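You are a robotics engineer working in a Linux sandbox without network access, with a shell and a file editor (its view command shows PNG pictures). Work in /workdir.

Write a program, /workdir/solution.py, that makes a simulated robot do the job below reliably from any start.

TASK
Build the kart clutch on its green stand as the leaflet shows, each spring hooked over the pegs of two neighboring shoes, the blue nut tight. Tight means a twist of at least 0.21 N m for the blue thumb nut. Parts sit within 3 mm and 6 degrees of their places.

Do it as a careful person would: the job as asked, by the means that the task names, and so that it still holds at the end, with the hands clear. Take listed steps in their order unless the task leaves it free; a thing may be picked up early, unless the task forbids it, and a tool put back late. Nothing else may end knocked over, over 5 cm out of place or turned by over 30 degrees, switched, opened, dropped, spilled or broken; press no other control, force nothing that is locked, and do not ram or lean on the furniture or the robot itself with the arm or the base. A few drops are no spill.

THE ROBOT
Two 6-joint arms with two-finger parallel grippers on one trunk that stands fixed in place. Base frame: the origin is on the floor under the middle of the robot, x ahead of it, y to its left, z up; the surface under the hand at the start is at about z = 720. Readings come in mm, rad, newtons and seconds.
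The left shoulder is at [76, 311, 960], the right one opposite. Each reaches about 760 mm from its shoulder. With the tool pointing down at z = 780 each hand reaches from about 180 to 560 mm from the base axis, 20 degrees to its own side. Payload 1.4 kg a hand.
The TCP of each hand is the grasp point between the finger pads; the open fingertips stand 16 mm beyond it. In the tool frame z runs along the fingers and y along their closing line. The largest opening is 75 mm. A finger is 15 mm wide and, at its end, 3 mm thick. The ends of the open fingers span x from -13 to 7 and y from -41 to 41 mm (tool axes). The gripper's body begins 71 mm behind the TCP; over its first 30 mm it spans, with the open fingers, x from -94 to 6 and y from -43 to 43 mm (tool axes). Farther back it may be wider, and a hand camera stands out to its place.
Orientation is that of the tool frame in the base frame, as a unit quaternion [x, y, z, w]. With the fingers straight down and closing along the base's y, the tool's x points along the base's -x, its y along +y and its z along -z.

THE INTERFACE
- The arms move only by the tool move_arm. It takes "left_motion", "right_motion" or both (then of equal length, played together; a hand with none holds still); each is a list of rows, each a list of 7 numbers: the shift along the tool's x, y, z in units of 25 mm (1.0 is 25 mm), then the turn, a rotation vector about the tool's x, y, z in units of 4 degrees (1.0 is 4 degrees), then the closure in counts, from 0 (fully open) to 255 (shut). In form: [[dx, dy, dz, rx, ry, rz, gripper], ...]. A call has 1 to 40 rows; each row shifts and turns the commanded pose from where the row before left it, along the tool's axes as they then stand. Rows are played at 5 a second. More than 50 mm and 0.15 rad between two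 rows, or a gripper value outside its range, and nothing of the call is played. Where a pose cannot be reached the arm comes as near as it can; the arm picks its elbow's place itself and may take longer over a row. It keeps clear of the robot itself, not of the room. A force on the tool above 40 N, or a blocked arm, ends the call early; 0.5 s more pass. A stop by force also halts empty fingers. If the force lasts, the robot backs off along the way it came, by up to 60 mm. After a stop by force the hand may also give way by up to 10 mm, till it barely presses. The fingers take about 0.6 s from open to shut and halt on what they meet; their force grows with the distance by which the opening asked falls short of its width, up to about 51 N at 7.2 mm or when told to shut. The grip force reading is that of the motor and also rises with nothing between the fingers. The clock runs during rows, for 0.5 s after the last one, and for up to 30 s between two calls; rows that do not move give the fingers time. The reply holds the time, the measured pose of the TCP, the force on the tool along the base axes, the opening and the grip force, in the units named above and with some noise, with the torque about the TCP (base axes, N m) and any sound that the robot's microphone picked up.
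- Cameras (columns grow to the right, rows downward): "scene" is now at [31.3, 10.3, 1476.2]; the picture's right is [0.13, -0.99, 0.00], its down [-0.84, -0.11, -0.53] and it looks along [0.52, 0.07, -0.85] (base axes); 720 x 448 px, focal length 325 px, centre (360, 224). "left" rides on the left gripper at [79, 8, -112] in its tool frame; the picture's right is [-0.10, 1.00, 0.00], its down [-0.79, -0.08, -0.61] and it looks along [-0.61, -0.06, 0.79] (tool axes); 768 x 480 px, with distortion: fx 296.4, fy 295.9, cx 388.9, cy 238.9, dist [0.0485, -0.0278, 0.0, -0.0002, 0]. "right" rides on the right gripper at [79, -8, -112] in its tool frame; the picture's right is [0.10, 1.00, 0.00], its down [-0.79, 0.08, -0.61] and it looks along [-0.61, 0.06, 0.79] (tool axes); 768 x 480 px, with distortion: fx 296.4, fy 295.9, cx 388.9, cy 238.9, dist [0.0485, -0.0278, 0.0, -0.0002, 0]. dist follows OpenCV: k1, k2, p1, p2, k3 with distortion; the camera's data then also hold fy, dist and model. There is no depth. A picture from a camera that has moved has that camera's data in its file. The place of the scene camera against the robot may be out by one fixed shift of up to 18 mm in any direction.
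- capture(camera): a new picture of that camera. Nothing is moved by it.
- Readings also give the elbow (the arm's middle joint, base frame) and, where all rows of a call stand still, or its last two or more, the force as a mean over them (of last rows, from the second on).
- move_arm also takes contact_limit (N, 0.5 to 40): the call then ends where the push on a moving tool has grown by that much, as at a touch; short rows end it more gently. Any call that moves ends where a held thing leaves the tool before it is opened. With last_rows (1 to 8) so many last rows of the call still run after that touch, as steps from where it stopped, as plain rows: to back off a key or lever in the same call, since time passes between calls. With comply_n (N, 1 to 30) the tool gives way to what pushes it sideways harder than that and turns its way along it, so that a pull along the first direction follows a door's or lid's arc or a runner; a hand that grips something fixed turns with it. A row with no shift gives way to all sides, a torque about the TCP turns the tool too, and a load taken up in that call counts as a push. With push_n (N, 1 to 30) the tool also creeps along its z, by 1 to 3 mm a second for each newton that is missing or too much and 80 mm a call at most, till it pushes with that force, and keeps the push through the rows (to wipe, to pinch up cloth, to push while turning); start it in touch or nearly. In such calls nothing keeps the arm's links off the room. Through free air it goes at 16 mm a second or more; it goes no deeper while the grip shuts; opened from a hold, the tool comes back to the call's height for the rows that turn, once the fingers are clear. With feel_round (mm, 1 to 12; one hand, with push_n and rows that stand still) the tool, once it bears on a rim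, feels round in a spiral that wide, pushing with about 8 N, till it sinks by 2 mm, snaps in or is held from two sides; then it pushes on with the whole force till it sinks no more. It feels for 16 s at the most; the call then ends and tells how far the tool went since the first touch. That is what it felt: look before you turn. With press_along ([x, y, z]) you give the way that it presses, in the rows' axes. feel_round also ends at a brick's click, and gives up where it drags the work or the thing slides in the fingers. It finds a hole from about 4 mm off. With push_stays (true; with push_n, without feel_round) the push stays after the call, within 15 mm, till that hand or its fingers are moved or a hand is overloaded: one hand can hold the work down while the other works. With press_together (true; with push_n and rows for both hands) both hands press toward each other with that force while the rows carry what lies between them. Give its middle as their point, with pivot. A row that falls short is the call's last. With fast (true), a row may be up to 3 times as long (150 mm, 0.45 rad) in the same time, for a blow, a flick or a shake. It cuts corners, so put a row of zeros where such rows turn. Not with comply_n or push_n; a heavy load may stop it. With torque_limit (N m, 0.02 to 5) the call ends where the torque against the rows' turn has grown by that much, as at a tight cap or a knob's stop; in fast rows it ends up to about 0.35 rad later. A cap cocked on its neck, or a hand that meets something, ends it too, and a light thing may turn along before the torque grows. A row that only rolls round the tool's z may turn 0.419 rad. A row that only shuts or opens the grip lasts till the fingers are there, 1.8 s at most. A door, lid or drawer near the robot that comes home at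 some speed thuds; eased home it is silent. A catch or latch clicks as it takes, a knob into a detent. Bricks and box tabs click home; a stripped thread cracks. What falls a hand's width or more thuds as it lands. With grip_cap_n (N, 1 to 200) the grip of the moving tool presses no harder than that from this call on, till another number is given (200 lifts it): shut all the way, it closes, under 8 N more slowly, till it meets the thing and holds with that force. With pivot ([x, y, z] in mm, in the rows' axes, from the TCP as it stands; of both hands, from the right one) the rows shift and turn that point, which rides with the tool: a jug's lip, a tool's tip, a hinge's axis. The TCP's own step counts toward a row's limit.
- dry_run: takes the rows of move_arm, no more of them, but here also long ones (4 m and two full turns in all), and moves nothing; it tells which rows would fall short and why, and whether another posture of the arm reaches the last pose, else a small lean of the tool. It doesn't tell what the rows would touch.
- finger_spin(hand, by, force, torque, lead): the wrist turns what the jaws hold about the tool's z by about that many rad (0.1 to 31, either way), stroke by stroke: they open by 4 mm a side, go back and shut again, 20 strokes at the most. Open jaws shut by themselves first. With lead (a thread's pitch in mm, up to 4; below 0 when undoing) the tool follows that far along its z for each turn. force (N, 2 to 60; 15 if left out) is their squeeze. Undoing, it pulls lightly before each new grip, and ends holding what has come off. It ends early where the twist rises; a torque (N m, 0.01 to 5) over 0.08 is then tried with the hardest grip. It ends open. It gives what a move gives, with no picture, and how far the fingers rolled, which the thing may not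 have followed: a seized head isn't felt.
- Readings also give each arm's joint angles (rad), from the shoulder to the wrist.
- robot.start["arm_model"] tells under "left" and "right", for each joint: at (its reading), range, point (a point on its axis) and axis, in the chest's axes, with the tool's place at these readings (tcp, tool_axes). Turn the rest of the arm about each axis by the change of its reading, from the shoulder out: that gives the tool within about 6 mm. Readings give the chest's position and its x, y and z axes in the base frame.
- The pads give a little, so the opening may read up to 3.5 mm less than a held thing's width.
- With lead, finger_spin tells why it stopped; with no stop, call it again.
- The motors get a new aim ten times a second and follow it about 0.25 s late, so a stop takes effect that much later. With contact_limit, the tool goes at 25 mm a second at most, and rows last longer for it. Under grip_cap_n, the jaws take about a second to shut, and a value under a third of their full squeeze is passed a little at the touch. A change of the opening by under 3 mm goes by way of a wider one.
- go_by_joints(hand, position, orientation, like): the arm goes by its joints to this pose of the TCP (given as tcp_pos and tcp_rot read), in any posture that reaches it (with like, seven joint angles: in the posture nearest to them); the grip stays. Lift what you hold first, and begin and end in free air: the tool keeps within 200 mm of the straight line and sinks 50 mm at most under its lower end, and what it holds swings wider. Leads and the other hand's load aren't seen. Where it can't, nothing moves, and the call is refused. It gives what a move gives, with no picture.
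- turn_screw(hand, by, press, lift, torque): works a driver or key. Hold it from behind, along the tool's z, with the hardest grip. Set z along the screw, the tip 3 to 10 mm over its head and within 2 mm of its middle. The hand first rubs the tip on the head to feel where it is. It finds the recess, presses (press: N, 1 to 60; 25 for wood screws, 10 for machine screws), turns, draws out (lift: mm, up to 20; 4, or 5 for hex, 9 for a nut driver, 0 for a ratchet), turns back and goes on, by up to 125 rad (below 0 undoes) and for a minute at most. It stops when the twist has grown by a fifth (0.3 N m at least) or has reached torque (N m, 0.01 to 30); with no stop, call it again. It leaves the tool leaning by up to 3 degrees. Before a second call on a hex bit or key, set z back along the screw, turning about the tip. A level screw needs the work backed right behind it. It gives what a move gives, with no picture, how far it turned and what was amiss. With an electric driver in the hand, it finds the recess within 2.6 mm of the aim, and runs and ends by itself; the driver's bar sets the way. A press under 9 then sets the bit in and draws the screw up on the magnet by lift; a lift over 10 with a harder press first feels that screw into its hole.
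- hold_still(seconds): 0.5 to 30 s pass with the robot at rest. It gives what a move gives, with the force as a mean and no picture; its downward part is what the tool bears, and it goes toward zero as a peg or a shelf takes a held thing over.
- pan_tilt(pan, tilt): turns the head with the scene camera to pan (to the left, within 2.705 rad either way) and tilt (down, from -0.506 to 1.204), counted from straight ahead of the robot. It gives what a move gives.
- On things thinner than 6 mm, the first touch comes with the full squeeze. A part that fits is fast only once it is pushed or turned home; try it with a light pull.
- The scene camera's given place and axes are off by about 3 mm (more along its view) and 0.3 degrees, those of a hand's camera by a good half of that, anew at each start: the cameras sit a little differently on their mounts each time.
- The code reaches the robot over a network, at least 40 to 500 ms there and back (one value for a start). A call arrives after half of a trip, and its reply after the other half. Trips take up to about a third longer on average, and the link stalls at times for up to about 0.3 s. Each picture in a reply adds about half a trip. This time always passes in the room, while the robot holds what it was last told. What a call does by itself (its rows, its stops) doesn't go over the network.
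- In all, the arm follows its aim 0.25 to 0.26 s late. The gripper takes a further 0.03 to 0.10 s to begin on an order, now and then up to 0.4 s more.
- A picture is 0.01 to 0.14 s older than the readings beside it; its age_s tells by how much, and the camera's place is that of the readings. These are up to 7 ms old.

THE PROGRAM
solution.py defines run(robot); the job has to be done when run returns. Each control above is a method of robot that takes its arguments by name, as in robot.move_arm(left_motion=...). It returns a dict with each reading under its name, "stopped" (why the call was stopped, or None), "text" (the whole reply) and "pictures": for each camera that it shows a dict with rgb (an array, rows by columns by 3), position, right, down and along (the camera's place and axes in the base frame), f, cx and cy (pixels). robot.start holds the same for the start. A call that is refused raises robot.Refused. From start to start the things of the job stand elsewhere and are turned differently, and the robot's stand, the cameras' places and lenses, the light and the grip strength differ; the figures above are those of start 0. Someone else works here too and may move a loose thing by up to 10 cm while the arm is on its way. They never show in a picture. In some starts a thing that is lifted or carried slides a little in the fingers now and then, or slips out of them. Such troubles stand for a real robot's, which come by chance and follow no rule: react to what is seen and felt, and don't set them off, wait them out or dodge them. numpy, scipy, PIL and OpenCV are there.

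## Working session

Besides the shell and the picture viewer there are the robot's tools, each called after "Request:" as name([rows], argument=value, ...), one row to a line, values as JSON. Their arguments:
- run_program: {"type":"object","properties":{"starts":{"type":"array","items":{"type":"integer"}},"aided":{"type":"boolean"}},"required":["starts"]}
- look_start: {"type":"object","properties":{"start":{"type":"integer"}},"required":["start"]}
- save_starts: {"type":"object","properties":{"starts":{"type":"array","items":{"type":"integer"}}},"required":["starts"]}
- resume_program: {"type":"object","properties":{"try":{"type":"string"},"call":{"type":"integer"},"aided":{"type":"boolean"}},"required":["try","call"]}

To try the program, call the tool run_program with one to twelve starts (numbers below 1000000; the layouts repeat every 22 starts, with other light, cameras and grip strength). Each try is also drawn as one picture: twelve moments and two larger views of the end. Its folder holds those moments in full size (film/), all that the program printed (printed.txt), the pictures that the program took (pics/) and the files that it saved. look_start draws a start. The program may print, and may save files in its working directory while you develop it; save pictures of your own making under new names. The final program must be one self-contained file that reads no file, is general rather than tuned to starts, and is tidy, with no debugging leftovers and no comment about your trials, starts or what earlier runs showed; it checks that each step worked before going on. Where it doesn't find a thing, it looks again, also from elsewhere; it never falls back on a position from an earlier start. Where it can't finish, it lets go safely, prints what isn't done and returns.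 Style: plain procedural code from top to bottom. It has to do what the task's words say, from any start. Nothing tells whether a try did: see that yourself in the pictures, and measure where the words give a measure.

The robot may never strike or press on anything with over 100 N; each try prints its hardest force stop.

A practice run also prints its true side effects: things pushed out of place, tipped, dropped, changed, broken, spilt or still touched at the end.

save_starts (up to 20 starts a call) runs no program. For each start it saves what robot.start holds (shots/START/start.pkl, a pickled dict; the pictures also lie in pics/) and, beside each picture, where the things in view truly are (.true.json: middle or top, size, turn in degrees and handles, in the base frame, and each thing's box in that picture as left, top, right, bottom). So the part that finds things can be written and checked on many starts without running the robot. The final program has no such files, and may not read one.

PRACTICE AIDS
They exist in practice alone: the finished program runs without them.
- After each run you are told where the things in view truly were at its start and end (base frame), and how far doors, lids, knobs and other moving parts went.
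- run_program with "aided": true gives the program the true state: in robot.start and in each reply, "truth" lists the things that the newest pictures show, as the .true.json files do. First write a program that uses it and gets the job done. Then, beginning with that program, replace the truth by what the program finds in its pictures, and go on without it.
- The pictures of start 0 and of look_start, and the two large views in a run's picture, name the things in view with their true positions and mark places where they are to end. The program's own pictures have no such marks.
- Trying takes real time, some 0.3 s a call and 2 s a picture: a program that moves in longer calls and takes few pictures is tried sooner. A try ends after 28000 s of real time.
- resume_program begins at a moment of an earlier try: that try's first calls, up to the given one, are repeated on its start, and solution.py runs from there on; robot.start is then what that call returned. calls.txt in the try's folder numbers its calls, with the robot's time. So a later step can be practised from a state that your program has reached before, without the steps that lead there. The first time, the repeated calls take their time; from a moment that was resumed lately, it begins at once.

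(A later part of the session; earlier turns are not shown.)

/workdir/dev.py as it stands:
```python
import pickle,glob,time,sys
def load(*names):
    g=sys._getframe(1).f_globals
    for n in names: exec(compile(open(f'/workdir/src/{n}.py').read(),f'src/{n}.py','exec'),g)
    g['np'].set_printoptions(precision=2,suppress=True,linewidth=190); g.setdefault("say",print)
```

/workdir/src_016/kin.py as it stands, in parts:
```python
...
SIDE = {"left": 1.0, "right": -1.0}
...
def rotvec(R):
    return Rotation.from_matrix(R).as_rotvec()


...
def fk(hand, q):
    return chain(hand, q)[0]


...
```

```bash
cd /workdir && cat > t66.py <<'EOF'
from dev import *
import pickle,sys,glob
load('kin','cal','shape','hand','see','find','mot','know','plan','act','fix','nut','job','dbg')
np.set_printoptions(precision=2,suppress=True,linewidth=200)
R=[]
for f in sorted(glob.glob('runs/018_*/calls.pkl')):
    C,D=pickle.load(open(f,'rb'))
    for h in SIDE:
        prev=None
        for d in D:
            if d[0]!=h or not d[8]: continue
            A,B=fk(h,d[2]),fk(h,d[4])
            e=np.r_[B[:3,3]-A[:3,3],1e3*rotvec(B[:3,:3]@A[:3,:3].T)]
            if prev is not None: R.append(np.r_[e,prev,d[9],d[2][2],np.linalg.norm(fk(h,d[1])[:3,3]-A[:3,3])])
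            prev=e
R=np.array(R);e,p=R[:,:6],R[:,6:12]
print(len(R),'rms',e.std(0))
for lo,hi in ((0,.7),(.7,.9),(.9,1.1),(1.1,1.4),(1.4,1.8),(1.8,2.2),(2.2,3)):
    k=(R[:,13]>lo)&(R[:,13]<hi)&(R[:,14]<40);n=np.linalg.norm(e[k,:2],axis=1);print('q3',lo,k.sum(),'xy',np.percentile(n,[50,90,99]),'z',np.percentile(abs(e[k,2]),[50,90,99]))
for nm,sl in (('pos',slice(0,3)),('rot',slice(3,6))):
    n=np.linalg.norm(p[:,sl],axis=1)
    for lo,hi in zip(np.percentile(n,[0,50,80,95,99]),np.percentile(n,[50,80,95,99,100])):
        k=(n>=lo)&(n<hi);print(nm,'%.1f-%.1f'%(lo,hi),k.sum(),'next/prev %.2f'%((e[k,sl]*p[k,sl]).sum()/(p[k,sl]**2).sum()))
for lo,hi in ((0,10),(10,20),(20,30),(30,99)):
    k=(R[:,12]>=lo)&(R[:,12]<hi);print('rows',lo,k.sum(),e[k].std(0))
EOF
python3 t66.py
```

```text
2837 rms [1.76 1.34 2.35 5.   7.19 4.81]
q3 0 3 xy [1.18 1.33 1.37] z [4.13 4.89 5.05]
q3 0.7 83 xy [1.51 3.49 7.39] z [1.43 5.42 9.49]
q3 0.9 402 xy [1.4  2.86 6.  ] z [0.98 2.82 8.76]
q3 1.1 436 xy [1.27 2.48 4.47] z [0.88 2.69 7.83]
q3 1.4 423 xy [1.24 2.63 7.05] z [1.01 2.37 4.99]
q3 1.8 282 xy [1.61 3.54 9.12] z [1.03 3.34 9.63]
q3 2.2 65 xy [1.78 3.62 6.77] z [0.97 2.75 7.67]
pos 0.1-1.9 1418 next/prev 0.12
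pos 1.9-3.2 851 next/prev 0.14
pos 3.2-5.8 426 next/prev 0.09
pos 5.8-11.7 113 next/prev 0.15
pos 11.7-27.2 28 next/prev 0.21
rot 0.2-5.4 1418 next/prev -0.03
rot 5.4-9.0 851 next/prev 0.00
rot 9.0-19.1 426 next/prev 0.11
rot 19.1-39.8 113 next/prev 0.38
rot 39.8-64.1 28 next/prev 0.73
rows 0 1793 [1.7  1.23 2.34 4.31 7.06 3.67]
rows 10 486 [1.91 1.51 2.46 5.77 7.94 7.11]
rows 20 455 [1.84 1.42 2.31 5.86 6.64 5.74]
rows 30 103 [1.53 1.74 1.78 7.44 7.58 4.08]
```

```bash
cd /workdir; wc -l src/*.py; cat mk.sh; cat src/kin.py src/cal.py
```

```text
   205 src/act.py
   204 src/cal.py
    69 src/dbg.py
    22 src/e1.py
    20 src/e2.py
    14 src/e3.py
    30 src/e4.py
    21 src/e5.py
    59 src/e6.py
    18 src/e7.py
     8 src/e8.py
    88 src/find.py
   223 src/fix.py
    32 src/hand.py
   132 src/job.py
   125 src/kin.py
   132 src/know.py
   209 src/mot.py
    90 src/nut.py
   219 src/plan.py
   165 src/see.py
    94 src/shape.py
    40 src/x1.py
    32 src/x2.py
    45 src/x3.py
    57 src/x4.py
    33 src/x_common.py
  2386 total
#!/usr/bin/env python3
# mk.sh [final] [stop=kind] [resume=run:call] [extra=file]
import sys,pickle,py_compile
opt=dict((a.split('=')+[''])[:2] for a in sys.argv[1:])
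parts=[open(f'/workdir/src/{n}.py').read().strip('\n') for n in 'kin cal shape hand see find mot know plan act fix nut job'.split() if __import__('os').path.exists(f'/workdir/src/{n}.py')]
if 'extra' in opt: parts.append(open(f"/workdir/src/{opt['extra']}.py").read())
s='\n\n\n'.join(parts)+'\n'
if 'final' in opt:
    out=[]
    for l in s.split('\n'):
        if l.endswith('#D'): continue
        out.append(l[4:-len('  #U')] if l.endswith('  #U') else l)
    s='\n'.join(out)
else:
    s+='\n\n'+open('/workdir/src/dbg.py').read()+f"STOP_AT={opt.get('stop')!r}\n"
    if 'resume' in opt:
        r,c=opt['resume'].split(':');cks=pickle.load(open(f'/workdir/runs/{r}/dev.pkl','rb'))[0]
        s+='RESUME=%r\n'%[k for k in cks if pickle.loads(k)[0]==int(c)]
open('/workdir/solution.py','w').write(s);py_compile.compile('/workdir/solution.py',doraise=True)
import itertools
import math
from types import SimpleNamespace

import numpy as np
import cv2
from scipy.spatial import ConvexHull
from scipy.spatial.distance import cdist
from scipy.spatial.transform import Rotation

SIDE = {"left": 1.0, "right": -1.0}
LIMITS = np.array([[-2.583, 3.019], [-1.535, 2.059], [0.035, 3.054], [-1.535, 1.535], [0.035, 3.106], [-2.059, 2.059]])
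UP = np.array([0.0, 0.0, 1.0])


def unit(v):
    v = np.asarray(v, float)
    return v / np.linalg.norm(v)


def rot(v):
    return cv2.Rodrigues(np.asarray(v, float))[0]


def rotvec(R):
    return Rotation.from_matrix(R).as_rotvec()


def pose(R=None, p=(0, 0, 0)):
    T = np.eye(4)
    if R is not None:
        T[:3, :3] = R
    T[:3, 3] = p
    return T


def inv(T):
    return np.linalg.inv(T)


def apply(T, pts):
    return np.asarray(pts, float) @ T[:3, :3].T + T[:3, 3]


def shifted(T, by):
    return pose(T[:3, :3], T[:3, 3] + by)


def heading(v):
    return math.atan2(v[1], v[0])


def wrap(a):
    return (a + math.pi) % (2 * math.pi) - math.pi


def geometry(hand):
    s = SIDE[hand]
    points = np.array([[60, 300 * s, 960], [80, 300 * s, 960], [80, 300 * s, 1224], [20, 300 * s, 1469], [20, 300 * s, 1543], [20, 300 * s, 1543]], float)
    axes = np.array([[0, 0, -s], [0, 1, 0], [0, 1, 0], [0, 1, 0], [-s, 0, 0], [0, 1, 0]], float)
    tool = pose(np.array([[1, 0, 0], [0, 0, s], [0, -s, 0]], float).T, [64, 133.7 * s, 1543])
    return points, axes, tool


def chain(hand, q):
    points, axes, tool = geometry(hand)
    T = np.eye(4)
    P, A = [], []
    for p, a, angle in zip(points, axes, q):
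        P.append(apply(T, p))
        A.append(T[:3, :3] @ a)
        R = rot(a * angle)
        T = T @ pose(R, p - R @ p)
    return T @ tool, np.array(P), np.array(A)


def fk(hand, q):
    return chain(hand, q)[0]


def ik(hand, T):
    """Joint angles (elbow up) for a tool pose, or None."""
    s = SIDE[hand]
    w = T[:3, 3] - 44 * T[:3, 0] - 166.3 * T[:3, 2] - [60, 300 * s, 960]
    az = math.atan2(w[1], w[0])
    R = rot([0, 0, -az]) @ T[:3, :3]
    z = R[:, 2]
    q5 = math.acos(np.clip(-s * z[1], -1, 1))
    pitch = math.atan2(z[0], z[2]) % (2 * math.pi)
    r = math.hypot(w[0], w[1]) - 20 - 74 * math.sin(pitch)
    h = w[2] - 74 * math.cos(pitch)
    fore, bend = math.hypot(60, 245), math.atan2(60, 245)
    c = (r * r + h * h - 264 ** 2 - fore ** 2) / (2 * 264 * fore)
    if abs(c) > 1:
        return None
    e = math.acos(c)
    q2 = math.atan2(r, h) - math.atan2(fore * math.sin(e), 264 + fore * math.cos(e))
    q3 = e + bend
    x = rot([s * q5, 0, 0]) @ rot([0, -pitch, 0]) @ R[:, 0]
    return np.array([-s * az, q2, q3, wrap(pitch - q2 - q3), q5, math.atan2(-x[2], x[0])])


def margin(q):
    if q is None:
        return -1.0
    return min(np.min(q - LIMITS[:, 0]), np.min(LIMITS[:, 1] - q), q[2] - 0.42, q[1] + 0.47)


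def tool_axes(azimuth, tilt=0.0, roll=0.0):
    """Fingers down, leaning by tilt toward azimuth, camera at the back, then rolled about the fingers."""
    return rot([0, 0, azimuth]) @ rot([0, -tilt, 0]) @ np.diag([-1.0, 1.0, -1.0]) @ rot([0, 0, roll])


def joints(reply, hand):
    return np.delete(np.array(reply[hand + "_joint angles"], float), 2)


def read_pose(reply, hand):
    return pose(Rotation.from_quat(reply[hand + "_tcp_rot"]).as_matrix(), reply[hand + "_tcp_pos"])


def camera_pose(pic):
    R = np.array([pic["right"], pic["down"], pic["along"]], float).T
    u, _, vt = np.linalg.svd(R)
    return pose(u @ vt, pic["position"])
TABLE = 720.0
W = SimpleNamespace()

# Per arm: joint offsets, arm mount (shift, tilt), camera mount, sag under load, backlash, wrist play.
MODEL_MEAN = np.r_[np.zeros(6), 0, 0, 0, 0, -0.01, np.zeros(6), 9e-4, 4e-4, 3e-3, 3e-3, 2.3e-3, 9e-4, 5e-4, 9e-4, 1.2e-3, 1.3e-3, 3e-3, 2e-3, 2e-3]
MODEL_SIGMA = np.r_[.04, .03, .03, .04, .05, .08, 3, 3, 3, .008, .015, 0.4, 0.4, 0.5, .003, .003, .003, 4e-4, 6e-4, 2e-3, 3e-3, np.full(6, 6e-4), np.full(3, 1.2e-3)]
NM = len(MODEL_MEAN)
JOINT_SCATTER = np.array([1.4, 0.8, 0.8, 1.2, 1.5, 1.5]) * 1e-3


def skew(v):
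    v = np.asarray(v, float)
    out = np.zeros(v.shape[:-1] + (3, 3))
    out[..., 2, 1], out[..., 0, 2], out[..., 1, 0] = v[..., 0], v[..., 1], v[..., 2]
    return out - np.swapaxes(out, -1, -2)


def gravity_torque(hand, q):
    T, P, A = chain(hand, q)
    masses = [(1, (P[1] + P[2]) / 2, 1.4), (2, (P[2] + P[3]) / 2, 1.0), (3, (P[3] + P[4]) / 2, 0.5),
              (5, T[:3, 3] - 110 * T[:3, 2] - 40 * T[:3, 0], 1.0), (5, T[:3, 3], W.arm[hand].load / 9.81)]
    torque = np.zeros(6)
    for last, c, m in masses:
        arm = c - P[:last + 1]
        torque[:last + 1] += 9.81e-3 * m * (arm[:, 0] * A[:last + 1, 1] - arm[:, 1] * A[:last + 1, 0])
    return torque


def joint_terms(hand, q, slack):
    """How the model's parameters add to the motor angles."""
    g = gravity_torque(hand, q)
    B = np.zeros((6, NM))
    B[:, :6] = np.eye(6)
    B[1:5, 17:21] = np.diag(g[1:5])
    B[:, 21:27] = -np.diag(slack)
    B[3:, 27:] = np.diag(np.tanh(g[3:] / 0.15))
    return B


def arm_mount(hand):
    m = W.model[hand]
    root = np.array([60, 300 * SIDE[hand], 960])
    R = rot([m[9], m[10], 0])
    return pose(R, root + m[6:9] - R @ root)


def camera_mount(hand):
    m = W.model[hand]
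    return W.mount[hand] @ pose(rot(m[14:17]), m[11:14])


def true_tool(hand, q, slack=np.zeros(6)):
    return arm_mount(hand) @ fk(hand, q + joint_terms(hand, q, slack) @ W.model[hand])


def motor_angles(hand, T):
    link = ik(hand, inv(arm_mount(hand)) @ T)
    return None if link is None else link - joint_terms(hand, link - W.model[hand][:6], np.zeros(6)) @ W.model[hand]


def model_camera(shot):
    """The camera's pose by the arm model, with its derivatives by the parameters and by the joints."""
    hand = shot.hand
    B = joint_terms(hand, shot.q, shot.slack)
    T, P, A = chain(hand, shot.q + B @ W.model[hand] + shot.scatter)
    M = arm_mount(hand)
    C = M @ T @ camera_mount(hand)
    P, A = apply(M, P), A @ M[:3, :3].T
    J = np.vstack([np.cross(A, C[:3, 3] - P).T, A.T])
    D = J @ B
    D[:3, 6:9] = np.eye(3)
    D[:3, 9:11] = -skew(C[:3, 3] - P[0])[:, :2]
    D[3:5, 9:11] = np.eye(2)
    D[:3, 11:14] = D[3:, 14:17] = C[:3, :3]
    return C, D, J


def lens(pic):
    return np.array([[pic["f"], 0, pic["cx"]], [0, pic.get("fy", pic["f"]), pic["cy"]], [0, 0, 1.0]]), np.array(pic.get("dist", np.zeros(5)), float)


def pixels(shot, x):
    """Pixels of points given in the camera's frame."""
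    u = x[..., :2] / np.maximum(x[..., 2:], 1e-3)
    r2 = np.minimum((u ** 2).sum(-1, keepdims=True), 2.6)
    u = u * (1 + shot.dist[0] * r2 + shot.dist[1] * r2 ** 2)
    return u * shot.K[[0, 1], [0, 1]] + shot.K[:2, 2]


def project(shot, pts):
    return pixels(shot, apply(inv(shot.C), pts))


def rays(shot, uv):
    d = (np.asarray(uv, float) - shot.K[:2, 2]) / shot.K[[0, 1], [0, 1]]
    u = d
    for _ in range(5):
        r2 = np.minimum((u ** 2).sum(-1, keepdims=True), 2.6)
        u = d / (1 + shot.dist[0] * r2 + shot.dist[1] * r2 ** 2)
    return np.concatenate([u, np.ones_like(u[..., :1])], -1)


def on_plane(C, d, z):
    w = d @ C[:3, :3].T
    return C[:3, 3] + w * (z - C[2, 3]) / np.minimum(w[..., 2:], -1e-6)


def sample(image, uv):
    flat = uv.reshape(-1, 2).astype(np.float32)
    n = len(flat)
    grid = np.resize(flat, (-(-n // 1000) * 1000, 2)).reshape(-1, 1000, 2)
    out = cv2.remap(image, grid, None, cv2.INTER_LINEAR, borderMode=cv2.BORDER_REPLICATE)
    return out.reshape((-1,) + image.shape[2:])[:n].reshape(uv.shape[:-1] + image.shape[2:])


def grain_features(shot):
    """SIFT features of the bench's grain, found in a top-down copy of the picture."""
    xs, ys = np.meshgrid(np.arange(190.0, 720), np.arange(-600.0, 660))
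    x = apply(inv(shot.C), np.stack([xs, ys, np.full(xs.shape, TABLE)], -1))
    uv = pixels(shot, x)
    ok = (np.linalg.norm(x[..., :2], axis=-1) < 1.55 * x[..., 2]) & (np.linalg.norm(x, axis=-1) < 540)
    ok &= (uv > 3).all(-1) & (uv < [764, 476]).all(-1) & ~((uv[..., 1] > 182) & (abs(uv[..., 0] - 389) < 255))
    if ok.sum() < 5000:
        return None
    left, top, w, h = cv2.boundingRect(ok.astype(np.uint8))
    uv, ok = uv[top:top + h, left:left + w], ok[top:top + h, left:left + w]
    rgb = np.log(sample(shot.rgb.astype(np.float32), uv) + 5)
    soft = cv2.GaussianBlur(rgb, (0, 0), 1.5)
    wood = abs(soft[..., 0] - soft[..., 2] - np.median((soft[..., 0] - soft[..., 2])[ok])) < 0.17
    wood &= soft[..., 1] > np.median(soft[..., 1][ok]) - 0.45
    mask = cv2.erode((ok & wood).astype(np.uint8), np.ones((9, 9), np.uint8))
    grey = rgb.mean(-1)
    detail = cv2.GaussianBlur(grey, (0, 0), 0.8) - cv2.GaussianBlur(grey, (0, 0), 5)
    points, codes = cv2.SIFT_create(1500, contrastThreshold=0.015).detectAndCompute(np.clip(detail * 1000 + 128, 0, 255).astype(np.uint8), mask)
    if len(points) < 20:
        return None
    xy = np.array([k.pt for k in points]) + [190 + left, -600 + top]
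    return xy, codes, rays(shot, project(shot, np.c_[xy, np.full(len(xy), TABLE)]))


def grain_matches(shots):
    features = [grain_features(s) for s in shots]
    matches = []
    for i, j in itertools.combinations(range(len(shots)), 2):
        if features[i] is None or features[j] is None:
            continue
        (xa, ca, ra), (xb, cb, rb) = features[i], features[j]
        gap = (ca ** 2).sum(1)[:, None] + (cb ** 2).sum(1) - 2 * ca @ cb.T
        gap[cdist(xa, xb) > 80] = 1e9
        best = gap.argmin(1)
        two = np.partition(gap, 1, axis=1)
        a = np.flatnonzero((two[:, 0] < 0.6 * two[:, 1]) & (two[:, 1] < 1e8))
        if len(a) < 14:
            continue
        H, inliers = cv2.findHomography(xa[a], xb[best[a]], cv2.RANSAC, 1.2)
        if H is not None and inliers.sum() >= 14:
            a = a[inliers.ravel() > 0]
            matches.append((i, j, ra[a], rb[best[a]]))
    return matches


def table_points(C, d):
    """Where rays meet the bench, how that changes with the camera's pose, and a pixel's size there."""
    X = on_plane(C, d, TABLE)
    w = X - C[:3, 3]
    slide = np.eye(3)[:2] - (w[:, :2] / w[:, 2:])[:, :, None] * UP
    return X[:, :2], np.concatenate([slide, -slide @ skew(w)], 2), (w ** 2).sum(1) / (C[2, 3] - TABLE) / 296


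def calibrate(shots):
    """Fits both arm models so that all pictures agree on the bench's grain. Tells how many pictures took part."""
    matches = grain_matches(shots)
    n = len(shots)
    x = mean = np.r_[W.model["left"], W.model["right"], np.zeros(6 * n)]
    weight = np.r_[MODEL_SIGMA, MODEL_SIGMA, np.tile(JOINT_SCATTER, n)] ** -2.0
    for step in range(22):
        A = np.zeros((6 * n, len(x)))
        for i, s in enumerate(shots):
            s.C, D, J = model_camera(s)
            first = 0 if s.hand == "left" else NM
            A[6 * i:6 * i + 6, first:first + NM] = D
            A[6 * i:6 * i + 6, 2 * NM + 6 * i:2 * NM + 6 * i + 6] = J
        H, g = np.zeros((6 * n, 6 * n)), np.zeros(6 * n)
        agree = np.zeros(n)
        for i, j, a, b in matches:
            Xa, Ja, sa = table_points(shots[i].C, a)
            Xb, Jb, sb = table_points(shots[j].C, b)
            size = np.hypot(sa, sb) / 1.4
            r = (Xa - Xb) / size[:, None]
            miss = np.linalg.norm(r, axis=1)
            w = min(1, 40 / len(a)) / 0.4 ** 2 / (1 + (miss / max(0.6, 30 * 0.65 ** step)) ** 2) ** 2
            J = np.concatenate([Ja, -Jb], 2) / size[:, None, None]
            at = np.r_[6 * i:6 * i + 6, 6 * j:6 * j + 6]
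            H[np.ix_(at, at)] += np.einsum("n,nak,nal->kl", w, J, J)
            g[at] += np.einsum("n,nak,na->k", w, J, r)
            agree[[i, j]] += (miss < 0.8).sum()
        info = A.T @ H @ A + np.diag(weight)
        x = x - np.linalg.solve(info, A.T @ g + weight * (x - mean))
        W.model = {"left": x[:NM], "right": x[NM:2 * NM]}
        for i, s in enumerate(shots):
            s.scatter = x[2 * NM + 6 * i:2 * NM + 6 * i + 6]
    cov = np.linalg.inv(info)
    W.model_cov = {"left": cov[:NM, :NM], "right": cov[NM:2 * NM, NM:2 * NM]}
    return {hand: sum(s.hand == hand and a > 25 for s, a in zip(shots, agree)) for hand in SIDE}
```

```bash
cd /workdir; cat src/shape.py src/hand.py src/see.py
```

```text
def arc(radius, at=(0, 0), span=180):
    a = np.radians(np.linspace(-span, span, max(14, round(radius * span / 40)), endpoint=span < 180))
    return radius * np.c_[np.cos(a), np.sin(a)] + at


def oblong(length, width, at=(0, 0)):
    return np.array([[1, -1], [1, 1], [-1, 1], [-1, -1]]) * [length / 2, width / 2] + at


def dee(radius, flat):
    """A circle with a flat toward +x."""
    return -arc(radius, span=180 - math.degrees(math.acos(flat / radius)))


def cog(tip, root, teeth):
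    a = (np.repeat(np.arange(teeth), 4) + np.tile([-0.36, -0.07, 0.07, 0.36], teeth)) * 2 * math.pi / teeth
    return np.c_[np.cos(a), np.sin(a)] * np.tile([root, tip, tip, root], teeth)[:, None]


def prism(outline, low, high, hole=False, rounded=False, frame=None):
    return SimpleNamespace(outline=outline[::-1] if hole else outline, low=low, high=high, hole=hole, rounded=rounded, frame=frame)


def prism_edges(p):
    """Points on a prism's edges: place, direction, the normals of the two faces, and whether it shows only as an outline."""
    rows = []
    step = np.roll(p.outline, -1, 0) - p.outline
    along = np.c_[step / np.linalg.norm(step, axis=1)[:, None], np.zeros(len(step))]
    out = np.cross(along, UP)
    height = p.high - p.low
    for i, corner in enumerate(p.outline):
        n = max(1, round(np.linalg.norm(step[i]) / 1.5))
        for k in range(n):
            xy = corner + step[i] * (k + 0.5) / n
            rows.append([*xy, p.high, *along[i], *out[i], *UP, p.rounded])
            rows.append([*xy, p.low, *along[i], *out[i], *-UP, p.rounded])
        n = round(height / 2)
        for k in range(n if n > 1 else 0):
            rows.append([*corner, p.low + height * (k + 0.5) / n, *UP, *out[i - 1], *out[i], out[i] @ out[i - 1] > 0.8])
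    rows = np.array(rows)
    if p.frame is not None:
        rows[:, :12] = (rows[:, :12].reshape(-1, 3) @ p.frame[:3, :3].T).reshape(-1, 12)
        rows[:, :3] += p.frame[:3, 3]
    return rows


def solid(*prisms):
    """A part made of prisms: its edges and a map of its heights, at four cells to the millimetre."""
    edges = [prism_edges(p) for p in prisms]
    rows = np.vstack(edges)
    half = math.ceil(abs(rows[:, :2]).max()) + 2
    relief = np.zeros((8 * half, 8 * half), np.float32)
    for p in prisms:
        if p.frame is None:
            cv2.fillPoly(relief, [np.round((p.outline + half) * 64).astype(np.int32)], 0 if p.hole else p.high, shift=4)
    j, i = np.nonzero(relief[::16, ::16])
    cloud = np.vstack([rows[rows[:, 2] > 0, :3], np.c_[4 * i - half, 4 * j - half, relief[16 * j, 16 * i]]])
    cloud = cloud[np.unique(np.round(cloud / 2.5), axis=0, return_index=True)[1]]
    cloud = cloud[np.argsort(-cloud[:, 2], kind="stable")]
    tops = cloud[np.unique(np.round(cloud[:, :2] / 12), axis=0, return_index=True)[1]]
    return SimpleNamespace(cloud=cloud, tops=tops, points=rows[:, :3], along=rows[:, 3:6], faces=rows[:, 6:12].reshape(-1, 2, 3), smooth=rows[:, 12] > 0, relief=relief, half=half,
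                           height=rows[:, 2].max() + rows[:, 2].min(), radius=np.linalg.norm(rows[:, :2], axis=1).max(), prisms=prisms, owner=np.repeat(np.arange(len(edges)), [len(e) for e in edges]))


def ring(outer, inner, low, high):
    return prism(arc(outer), low, high), prism(arc(inner), low, high, hole=True)


def turn(angle, p=(0, 0, 0)):
    return pose(rot(UP * angle), p)


LUG = 35.5
PEG = np.array([4.65, 13.85])
POCKET = np.array([-8.0, 12.3])
EYE = 18.75
QUARTERS = [k * math.pi / 2 for k in range(4)]
SHAPES = {
    "stand": solid(prism(oblong(130.1, 130.1), 0, 10), prism(arc(19.85), 10, 28), prism(dee(9.3, 7.4), 28, 93.8), prism(arc(4.5), 93.8, 108.5)),
    "board": solid(prism(oblong(124, 196), 0, 4), prism(oblong(28, 196, (-48, 0)), 4, 16), prism(oblong(13, 196), 4, 11.4), prism(oblong(15, 60, (48, 0)), 4, 12)),
    "spacer": solid(*ring(14.3, 10.1, 0.3, 7.7)),
    "plate": solid(prism(arc(48), 0, 4.8), prism(arc(13.6), 4.8, 17.6), prism(dee(9.7, 7.9), 0, 17.6, hole=True),
                   *[prism(oblong(8.8, 4.6, (LUG, 0)) @ rot(UP * a)[:2, :2].T, 4.8, 18) for a in QUARTERS]),
    "shoe": solid(prism(np.vstack([arc(48.1, (-LUG, 0), 41.1), arc(22.5, (-LUG, 0), 41.1)[::-1]]), 0, 16), prism(oblong(10.7, 6.7), 0, 16, hole=True),
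                  prism(arc(4.85, POCKET), 0, 16, hole=True), prism(arc(1.35, PEG), 16, 23.5), prism(arc(1.35, PEG * [1, -1]), 16, 23.5)),
    "weight": solid(prism(arc(4.4), 0.8, 24.2, rounded=True)),
    "spring": solid(prism(arc(3.55), -11.8, 11.8, frame=pose(rot([0, math.pi / 2, 0]), [0, 0, 3.7])),
                    *[prism(arc(r, (x, 0)), 3.5, 3.9, hole=r < 3) for x in (-EYE, EYE) for r in (4, 2.5)]),
    "bush": solid(prism(arc(12.35), 1, 39, rounded=True), prism(arc(11), 0, 40, hole=True)),
    "guard": solid(prism(arc(46), 0, 1.3), prism(arc(16.3), 1.3, 10.3), prism(arc(13.2), 0, 10.3, hole=True)),
    "drum": solid(prism(arc(53), 0, 35), prism(cog(21, 15.5, 12), 43, 50), prism(arc(13.5), 0, 50, hole=True)),
    "washer": solid(*ring(14.3, 5.7, 0.3, 2.7)),
    "nut": solid(prism(arc(9), 0, 4), prism(arc(15.9), 4, 15.7), prism(arc(5.1), 0, 15.7, hole=True)),
}
def slab(*levels):
    """Corners of a convex piece, from rectangles given as (z, x0, x1, y0, y1)."""
    return np.array([[x, y, z] for z, x0, x1, y0, y1 in levels for x in (x0, x1) for y in (y0, y1)], float)


TIP = np.array([0.0, 0.0, 16.0])
FINGER = [slab((16, -6.5, 6.5, 0, 3), (-16, -35, 7.5, 0, 8)), slab((-16, -35, 7.5, 0, 8), (-42, -60, 8, 0, 21), (-53, -86, 8, 0, 26), (-70, -92, 8, 0, 26))]
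FINGER_OUTLINE = np.array([[-31.1, 0, -20], [-21.1, 0, -3], [-5.5, 0, 16], [6, 0, 16], [6, 2.75, 16], [7.5, 4.15, 1], [7.5, 6.6, -13], [7.5, 13.75, -30]]) + [0, 37.9, 0]
BODY = [slab((-61, -92, 8, -40, 40), (-101, -94, 8, -43, 43)), slab((-100, -80, -8, -36, 36), (-200, -80, -8, -36, 36)), slab((-108, 0, 86, -21, 21), (-136, 0, 86, -21, 21))]
FACES = [np.unique(ConvexHull(piece).equations.round(6), axis=0) for piece in FINGER + BODY]


def gripper_corners(opening):
    fingers = [(piece + [0, opening / 2, 0]) * [1, side, 1] for side in (1, -1) for piece in FINGER]
    return fingers + BODY


def clearance(T, opening, cloud):
    """About how far the gripper at a pose stays from the bench and from a cloud of points."""
    gap = apply(T, np.vstack(gripper_corners(opening)))[:, 2].min() - TABLE
    p = apply(inv(T), cloud)
    p[:, 1] = abs(p[:, 1])
    for k, faces in enumerate(FACES):
        offsets = faces[:, 3] - (faces[:, 1] * opening / 2 if k < len(FINGER) else 0)
        gap = (p @ faces[:, :3].T + offsets).max(1).min(initial=gap)
    return gap


def above_base(T):
    """How far the gripper at a pose stays above the plate that the arms stand on."""
    p = apply(T, np.vstack(BODY))
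    return p[(p[:, 0] < 190) & (abs(p[:, 1]) < 420), 2].min(initial=2000) - 905
STRIDES = np.linspace(0, 1, 48) ** 1.5


def thing(kind, T):
    return SimpleNamespace(kind=kind, shape=SHAPES[kind], T=T, sure=False, oriented=False, flats=np.zeros(4))


def hidden(points, eye, things):
    """Which points have one of the things between them and the eye."""
    blocked = np.zeros(len(points), bool)
    ways = (eye - points) / np.linalg.norm(eye - points, axis=1)[:, None]
    for other in things:
        shape, to_part = other.shape, inv(other.T)
        if not (np.linalg.norm(np.cross(ways, other.T[:3, 3] - eye), axis=1) < shape.radius + shape.height).any():
            continue
        p, d = apply(to_part, points), ways @ other.T[:3, :3] + 1e-9
        ends = (np.array([[-shape.half, -shape.half, 0], [shape.half, shape.half, shape.height]])[:, None] - p) / d
        near, far = np.maximum(ends.min(0).max(1), 0.6), ends.max(0).min(1)
        at = np.flatnonzero((far > near) & ~blocked)
        t = near[at, None] + (far - near)[at, None] * STRIDES
        x = p[at, None] + t[..., None] * d[at, None]
        cell = np.clip(np.round((x[..., :2] + shape.half) * 4).astype(int), 0, 8 * shape.half - 1)
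        blocked[at] = ((x[..., 2] > 0) & (x[..., 2] < shape.relief[cell[..., 1], cell[..., 0]])).any(1)
    return blocked


def free_view(shot):
    """Where the picture is not covered by the hand's own gripper."""
    mask = np.zeros(shot.rgb.shape[:2], np.uint8)
    mask[3:-3, 3:-3] = 1
    if shot.hand in SIDE:
        to_camera = inv(camera_mount(shot.hand))
        for piece in gripper_corners(shot.opening)[:-2]:
            uv = pixels(shot, apply(to_camera, piece))
            cv2.fillConvexPoly(mask, cv2.convexHull(np.round(uv).astype(np.int32)), 0)
    return cv2.erode(mask, np.ones((7, 7), np.uint8))


def prepare(shot):
    rgb = shot.rgb.astype(np.float32)
    shot.soft = cv2.GaussianBlur(np.sqrt(rgb / np.median(rgb[:200]) + 0.05), (0, 0), 0.7)
    shot.free = free_view(shot)
    return shot


def suited(shot, kind):
    """The picture as it shows a kind of part best: springs by their redness alone."""
    if kind != "spring":
        return shot
    red = (shot.soft[..., 0] - shot.soft[..., 1]) / (shot.soft[..., 0] + shot.soft[..., 1])
    return SimpleNamespace(**{**vars(shot), "soft": np.dstack([red, red]) * 1.5})


def visible_edges(shot, group, others=()):
    """Places and directions of those edge points of a group of things that the picture should show."""
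    eye = shot.C[:3, 3]
    found = []
    for part in group:
        shape = part.shape
        facing = np.einsum("nfk,nk->nf", shape.faces, apply(inv(part.T), eye) - shape.points) > 0
        at = np.flatnonzero(np.where(shape.smooth, facing[:, 0] != facing[:, 1], facing.any(1)))
        points = apply(part.T, shape.points[at])
        uv = np.round(project(shot, points)).astype(int)
        ok = shot.free[np.clip(uv[:, 1], 0, shot.free.shape[0] - 1), np.clip(uv[:, 0], 0, shot.free.shape[1] - 1)] > 0
        at = at[ok]
        lifted = shape.points[at] + 0.4 * shape.faces[at, 0] + 0.4 * shape.faces[at, 1] * [1, 1, 0] + 0.2 * UP
        at = at[~hidden(apply(part.T, lifted), eye, list(group) + list(others))]
        found.append(np.c_[apply(part.T, shape.points[at]), shape.along[at] @ part.T[:3, :3].T, at])
    found = np.vstack(found)
    return found[:, :3], found[:, 3:6], found[:, 6].astype(int)


def edge_offsets(shot, points, along, spread):
    """For each edge point: how far across it the picture has an edge, how clear that is, and the way across."""
    uv = project(shot, points)
    run = project(shot, points + along) - uv
    run /= np.linalg.norm(run, axis=1)[:, None] + 1e-9
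    across = run[:, ::-1] * [1, -1]
    steps = np.arange(-2.5 * spread - 1, 2.5 * spread + 1.01, 0.5)
    line = uv[:, None] + steps[:, None] * across[:, None]
    profile = sum(sample(shot.soft, line + k * run[:, None]) for k in (-1, 0, 1)) / 3
    slope = np.linalg.norm(profile[:, 2:] - profile[:, :-2], axis=-1)
    a, b, c = slope[:, :-2], slope[:, 1:-1], slope[:, 2:]
    offset = steps[2:-2] + 0.25 * (c - a) / np.maximum(2 * b - a - c, 1e-9)
    clear = np.where((b >= a) & (b > c), b ** 2 / (b ** 2 + 0.03 ** 2), 0)
    best = np.argmax(clear * np.sqrt(b) * np.exp(-0.5 * (steps[2:-2] / spread) ** 2), axis=1)[:, None]
    clear = np.take_along_axis(clear, best, 1)[:, 0]
    return np.where(clear > 0, np.take_along_axis(offset, best, 1)[:, 0], 0), clear, across


def align(shot, edges, frame, sigma, spread, move=np.eye(4)):
    """Finds the rigid motion that lays edge points onto the picture's edges. sigma: how far they may shift and turn in the frame.
    move: the motion to begin with. Returns the motion and the share of the points that agree."""
    first = inv(frame) @ move @ frame
    x = np.r_[first[:3, 3], rotvec(first[:3, :3])]
    prior = np.asarray(sigma, float) ** -2
    for step in range(12):
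        if step % 4 == 0:
            points, along = edges(move)
        if len(points) < 12:
            return move, 0.0
        now = apply(move, points)
        reach = max(0.8, spread * 0.78 ** step)
        offset, clear, across = edge_offsets(shot, now, along @ move[:3, :3].T, reach)
        uv = project(shot, now)
        slope = np.stack([((project(shot, now + 0.1 * axis) - uv) * across).sum(1) * 10 for axis in frame[:3, :3].T], 1)
        J = np.c_[slope, np.cross(apply(inv(frame), now) - x[:3], slope)]
        w = clear / (1 + (offset / reach) ** 2) ** 2 * min(1, 100 / len(points)) / 0.5 ** 2
        x = x + np.linalg.solve(J.T @ (J * w[:, None]) + np.diag(prior), J.T @ (w * offset) - prior * x)
        move = frame @ pose(rot(x[3:]), x[:3]) @ inv(frame)
    return move, float(np.mean(clear * np.exp(-0.5 * (offset / 0.9) ** 2)))


def fit(shot, group, frame, sigma, others=(), spread=3.0, start=np.eye(4)):
    """Aligns a rigid group of things with the picture."""
    def edges(move):
        points, along, _ = visible_edges(shot, [thing(part.kind, move @ part.T) for part in group], others)
        return apply(inv(move), points), along @ move[:3, :3]

    return align(suited(shot, group[0].kind), edges, frame, sigma, spread, start)


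def measure_mount(shots):
    """How a hand's camera sits on its mount, from where the open fingers show in its pictures."""
    hand = shots[0].hand
    view = prepare(SimpleNamespace(**{**vars(shots[0]), "rgb": np.median([s.rgb for s in shots], 0), "C": W.mount[hand]}))
    points = np.vstack([a + (b - a) * np.linspace(0.2, 0.8, 6)[:, None] for a, b in zip(FINGER_OUTLINE, FINGER_OUTLINE[1:])])
    along = np.repeat([unit(d) for d in np.diff(FINGER_OUTLINE, axis=0)], 6, 0)
    both = [np.vstack([v, v * [1, -1, 1]]) for v in (points, along)]
    move, agree = align(view, lambda move: both, W.mount[hand], [1.6, 1.6, 2.5, 0.003, 0.003, 0.003], 7.0)
    error = inv(W.mount[hand]) @ inv(move) @ W.mount[hand]
    say("mount", hand, error[:3, 3], agree)  #D
    if agree > 0.5:
        W.model[hand][11:17] = np.r_[error[:3, 3], rotvec(error[:3, :3])]


def search(shot, part, radius, poses, others=()):
    """Tries each of the poses at all level shifts within a radius. Returns the best."""
    centre = apply(part.T, [0, 0, 0.6 * part.shape.height])
    cell = max(0.6, np.linalg.norm(centre - shot.C[:3, 3]) / shot.K[0, 0] * 1.2)
    r = math.ceil(radius / cell)
    n = r + math.ceil((part.shape.radius + 1.5 * part.shape.height) / cell)
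    xs, ys = np.meshgrid(np.arange(-n, n + 1) * cell, np.arange(-n, n + 1) * cell)
    uv = project(shot, centre + np.stack([xs, ys, 0 * xs], -1))
    flat, free = sample(suited(shot, part.kind).soft, uv), sample(shot.free, uv)
    gx, gy = cv2.Sobel(flat, -1, 1, 0) / 8, cv2.Sobel(flat, -1, 0, 1) / 8
    maps = []
    for a in np.arange(12) * math.pi / 12:
        across = ((gy * math.cos(a) - gx * math.sin(a)) ** 2).sum(-1)
        lengthwise = ((gx * math.cos(a) + gy * math.sin(a)) ** 2).sum(-1)
        strength = (across - lengthwise) / (across + 4 * lengthwise + 0.03 ** 2)
        maps.append(cv2.GaussianBlur(np.where(free > 0, np.maximum(strength, 0), 0.2).astype(np.float32), (0, 0), 0.7))
    best = (-1.0, part.T)
    for T in poses:
        points, along, _ = visible_edges(shot, [thing(part.kind, T)], others)
        keep = slice(None, None, max(1, len(points) // 150))
        a, b = (on_plane(shot.C, apply(inv(shot.C), p[keep]), centre[2])[:, :2] for p in (points, points + along))
        bins = np.round(np.arctan2(*(b - a).T[::-1]) * 12 / math.pi).astype(int) % 12
        total = np.zeros((2 * r + 1, 2 * r + 1), np.float32)
        for k, (i, j) in zip(bins, np.clip(np.round((a - centre[:2]) / cell).astype(int) + n - r, 0, 2 * (n - r))):
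            total += maps[k][j:j + 2 * r + 1, i:i + 2 * r + 1]
        _, score, _, at = cv2.minMaxLoc(total / (len(a) + 15))
        if score > best[0]:
            best = (score, pose(None, np.r_[(np.array(at) - r) * cell, 0]) @ T)
    return best[1]
```

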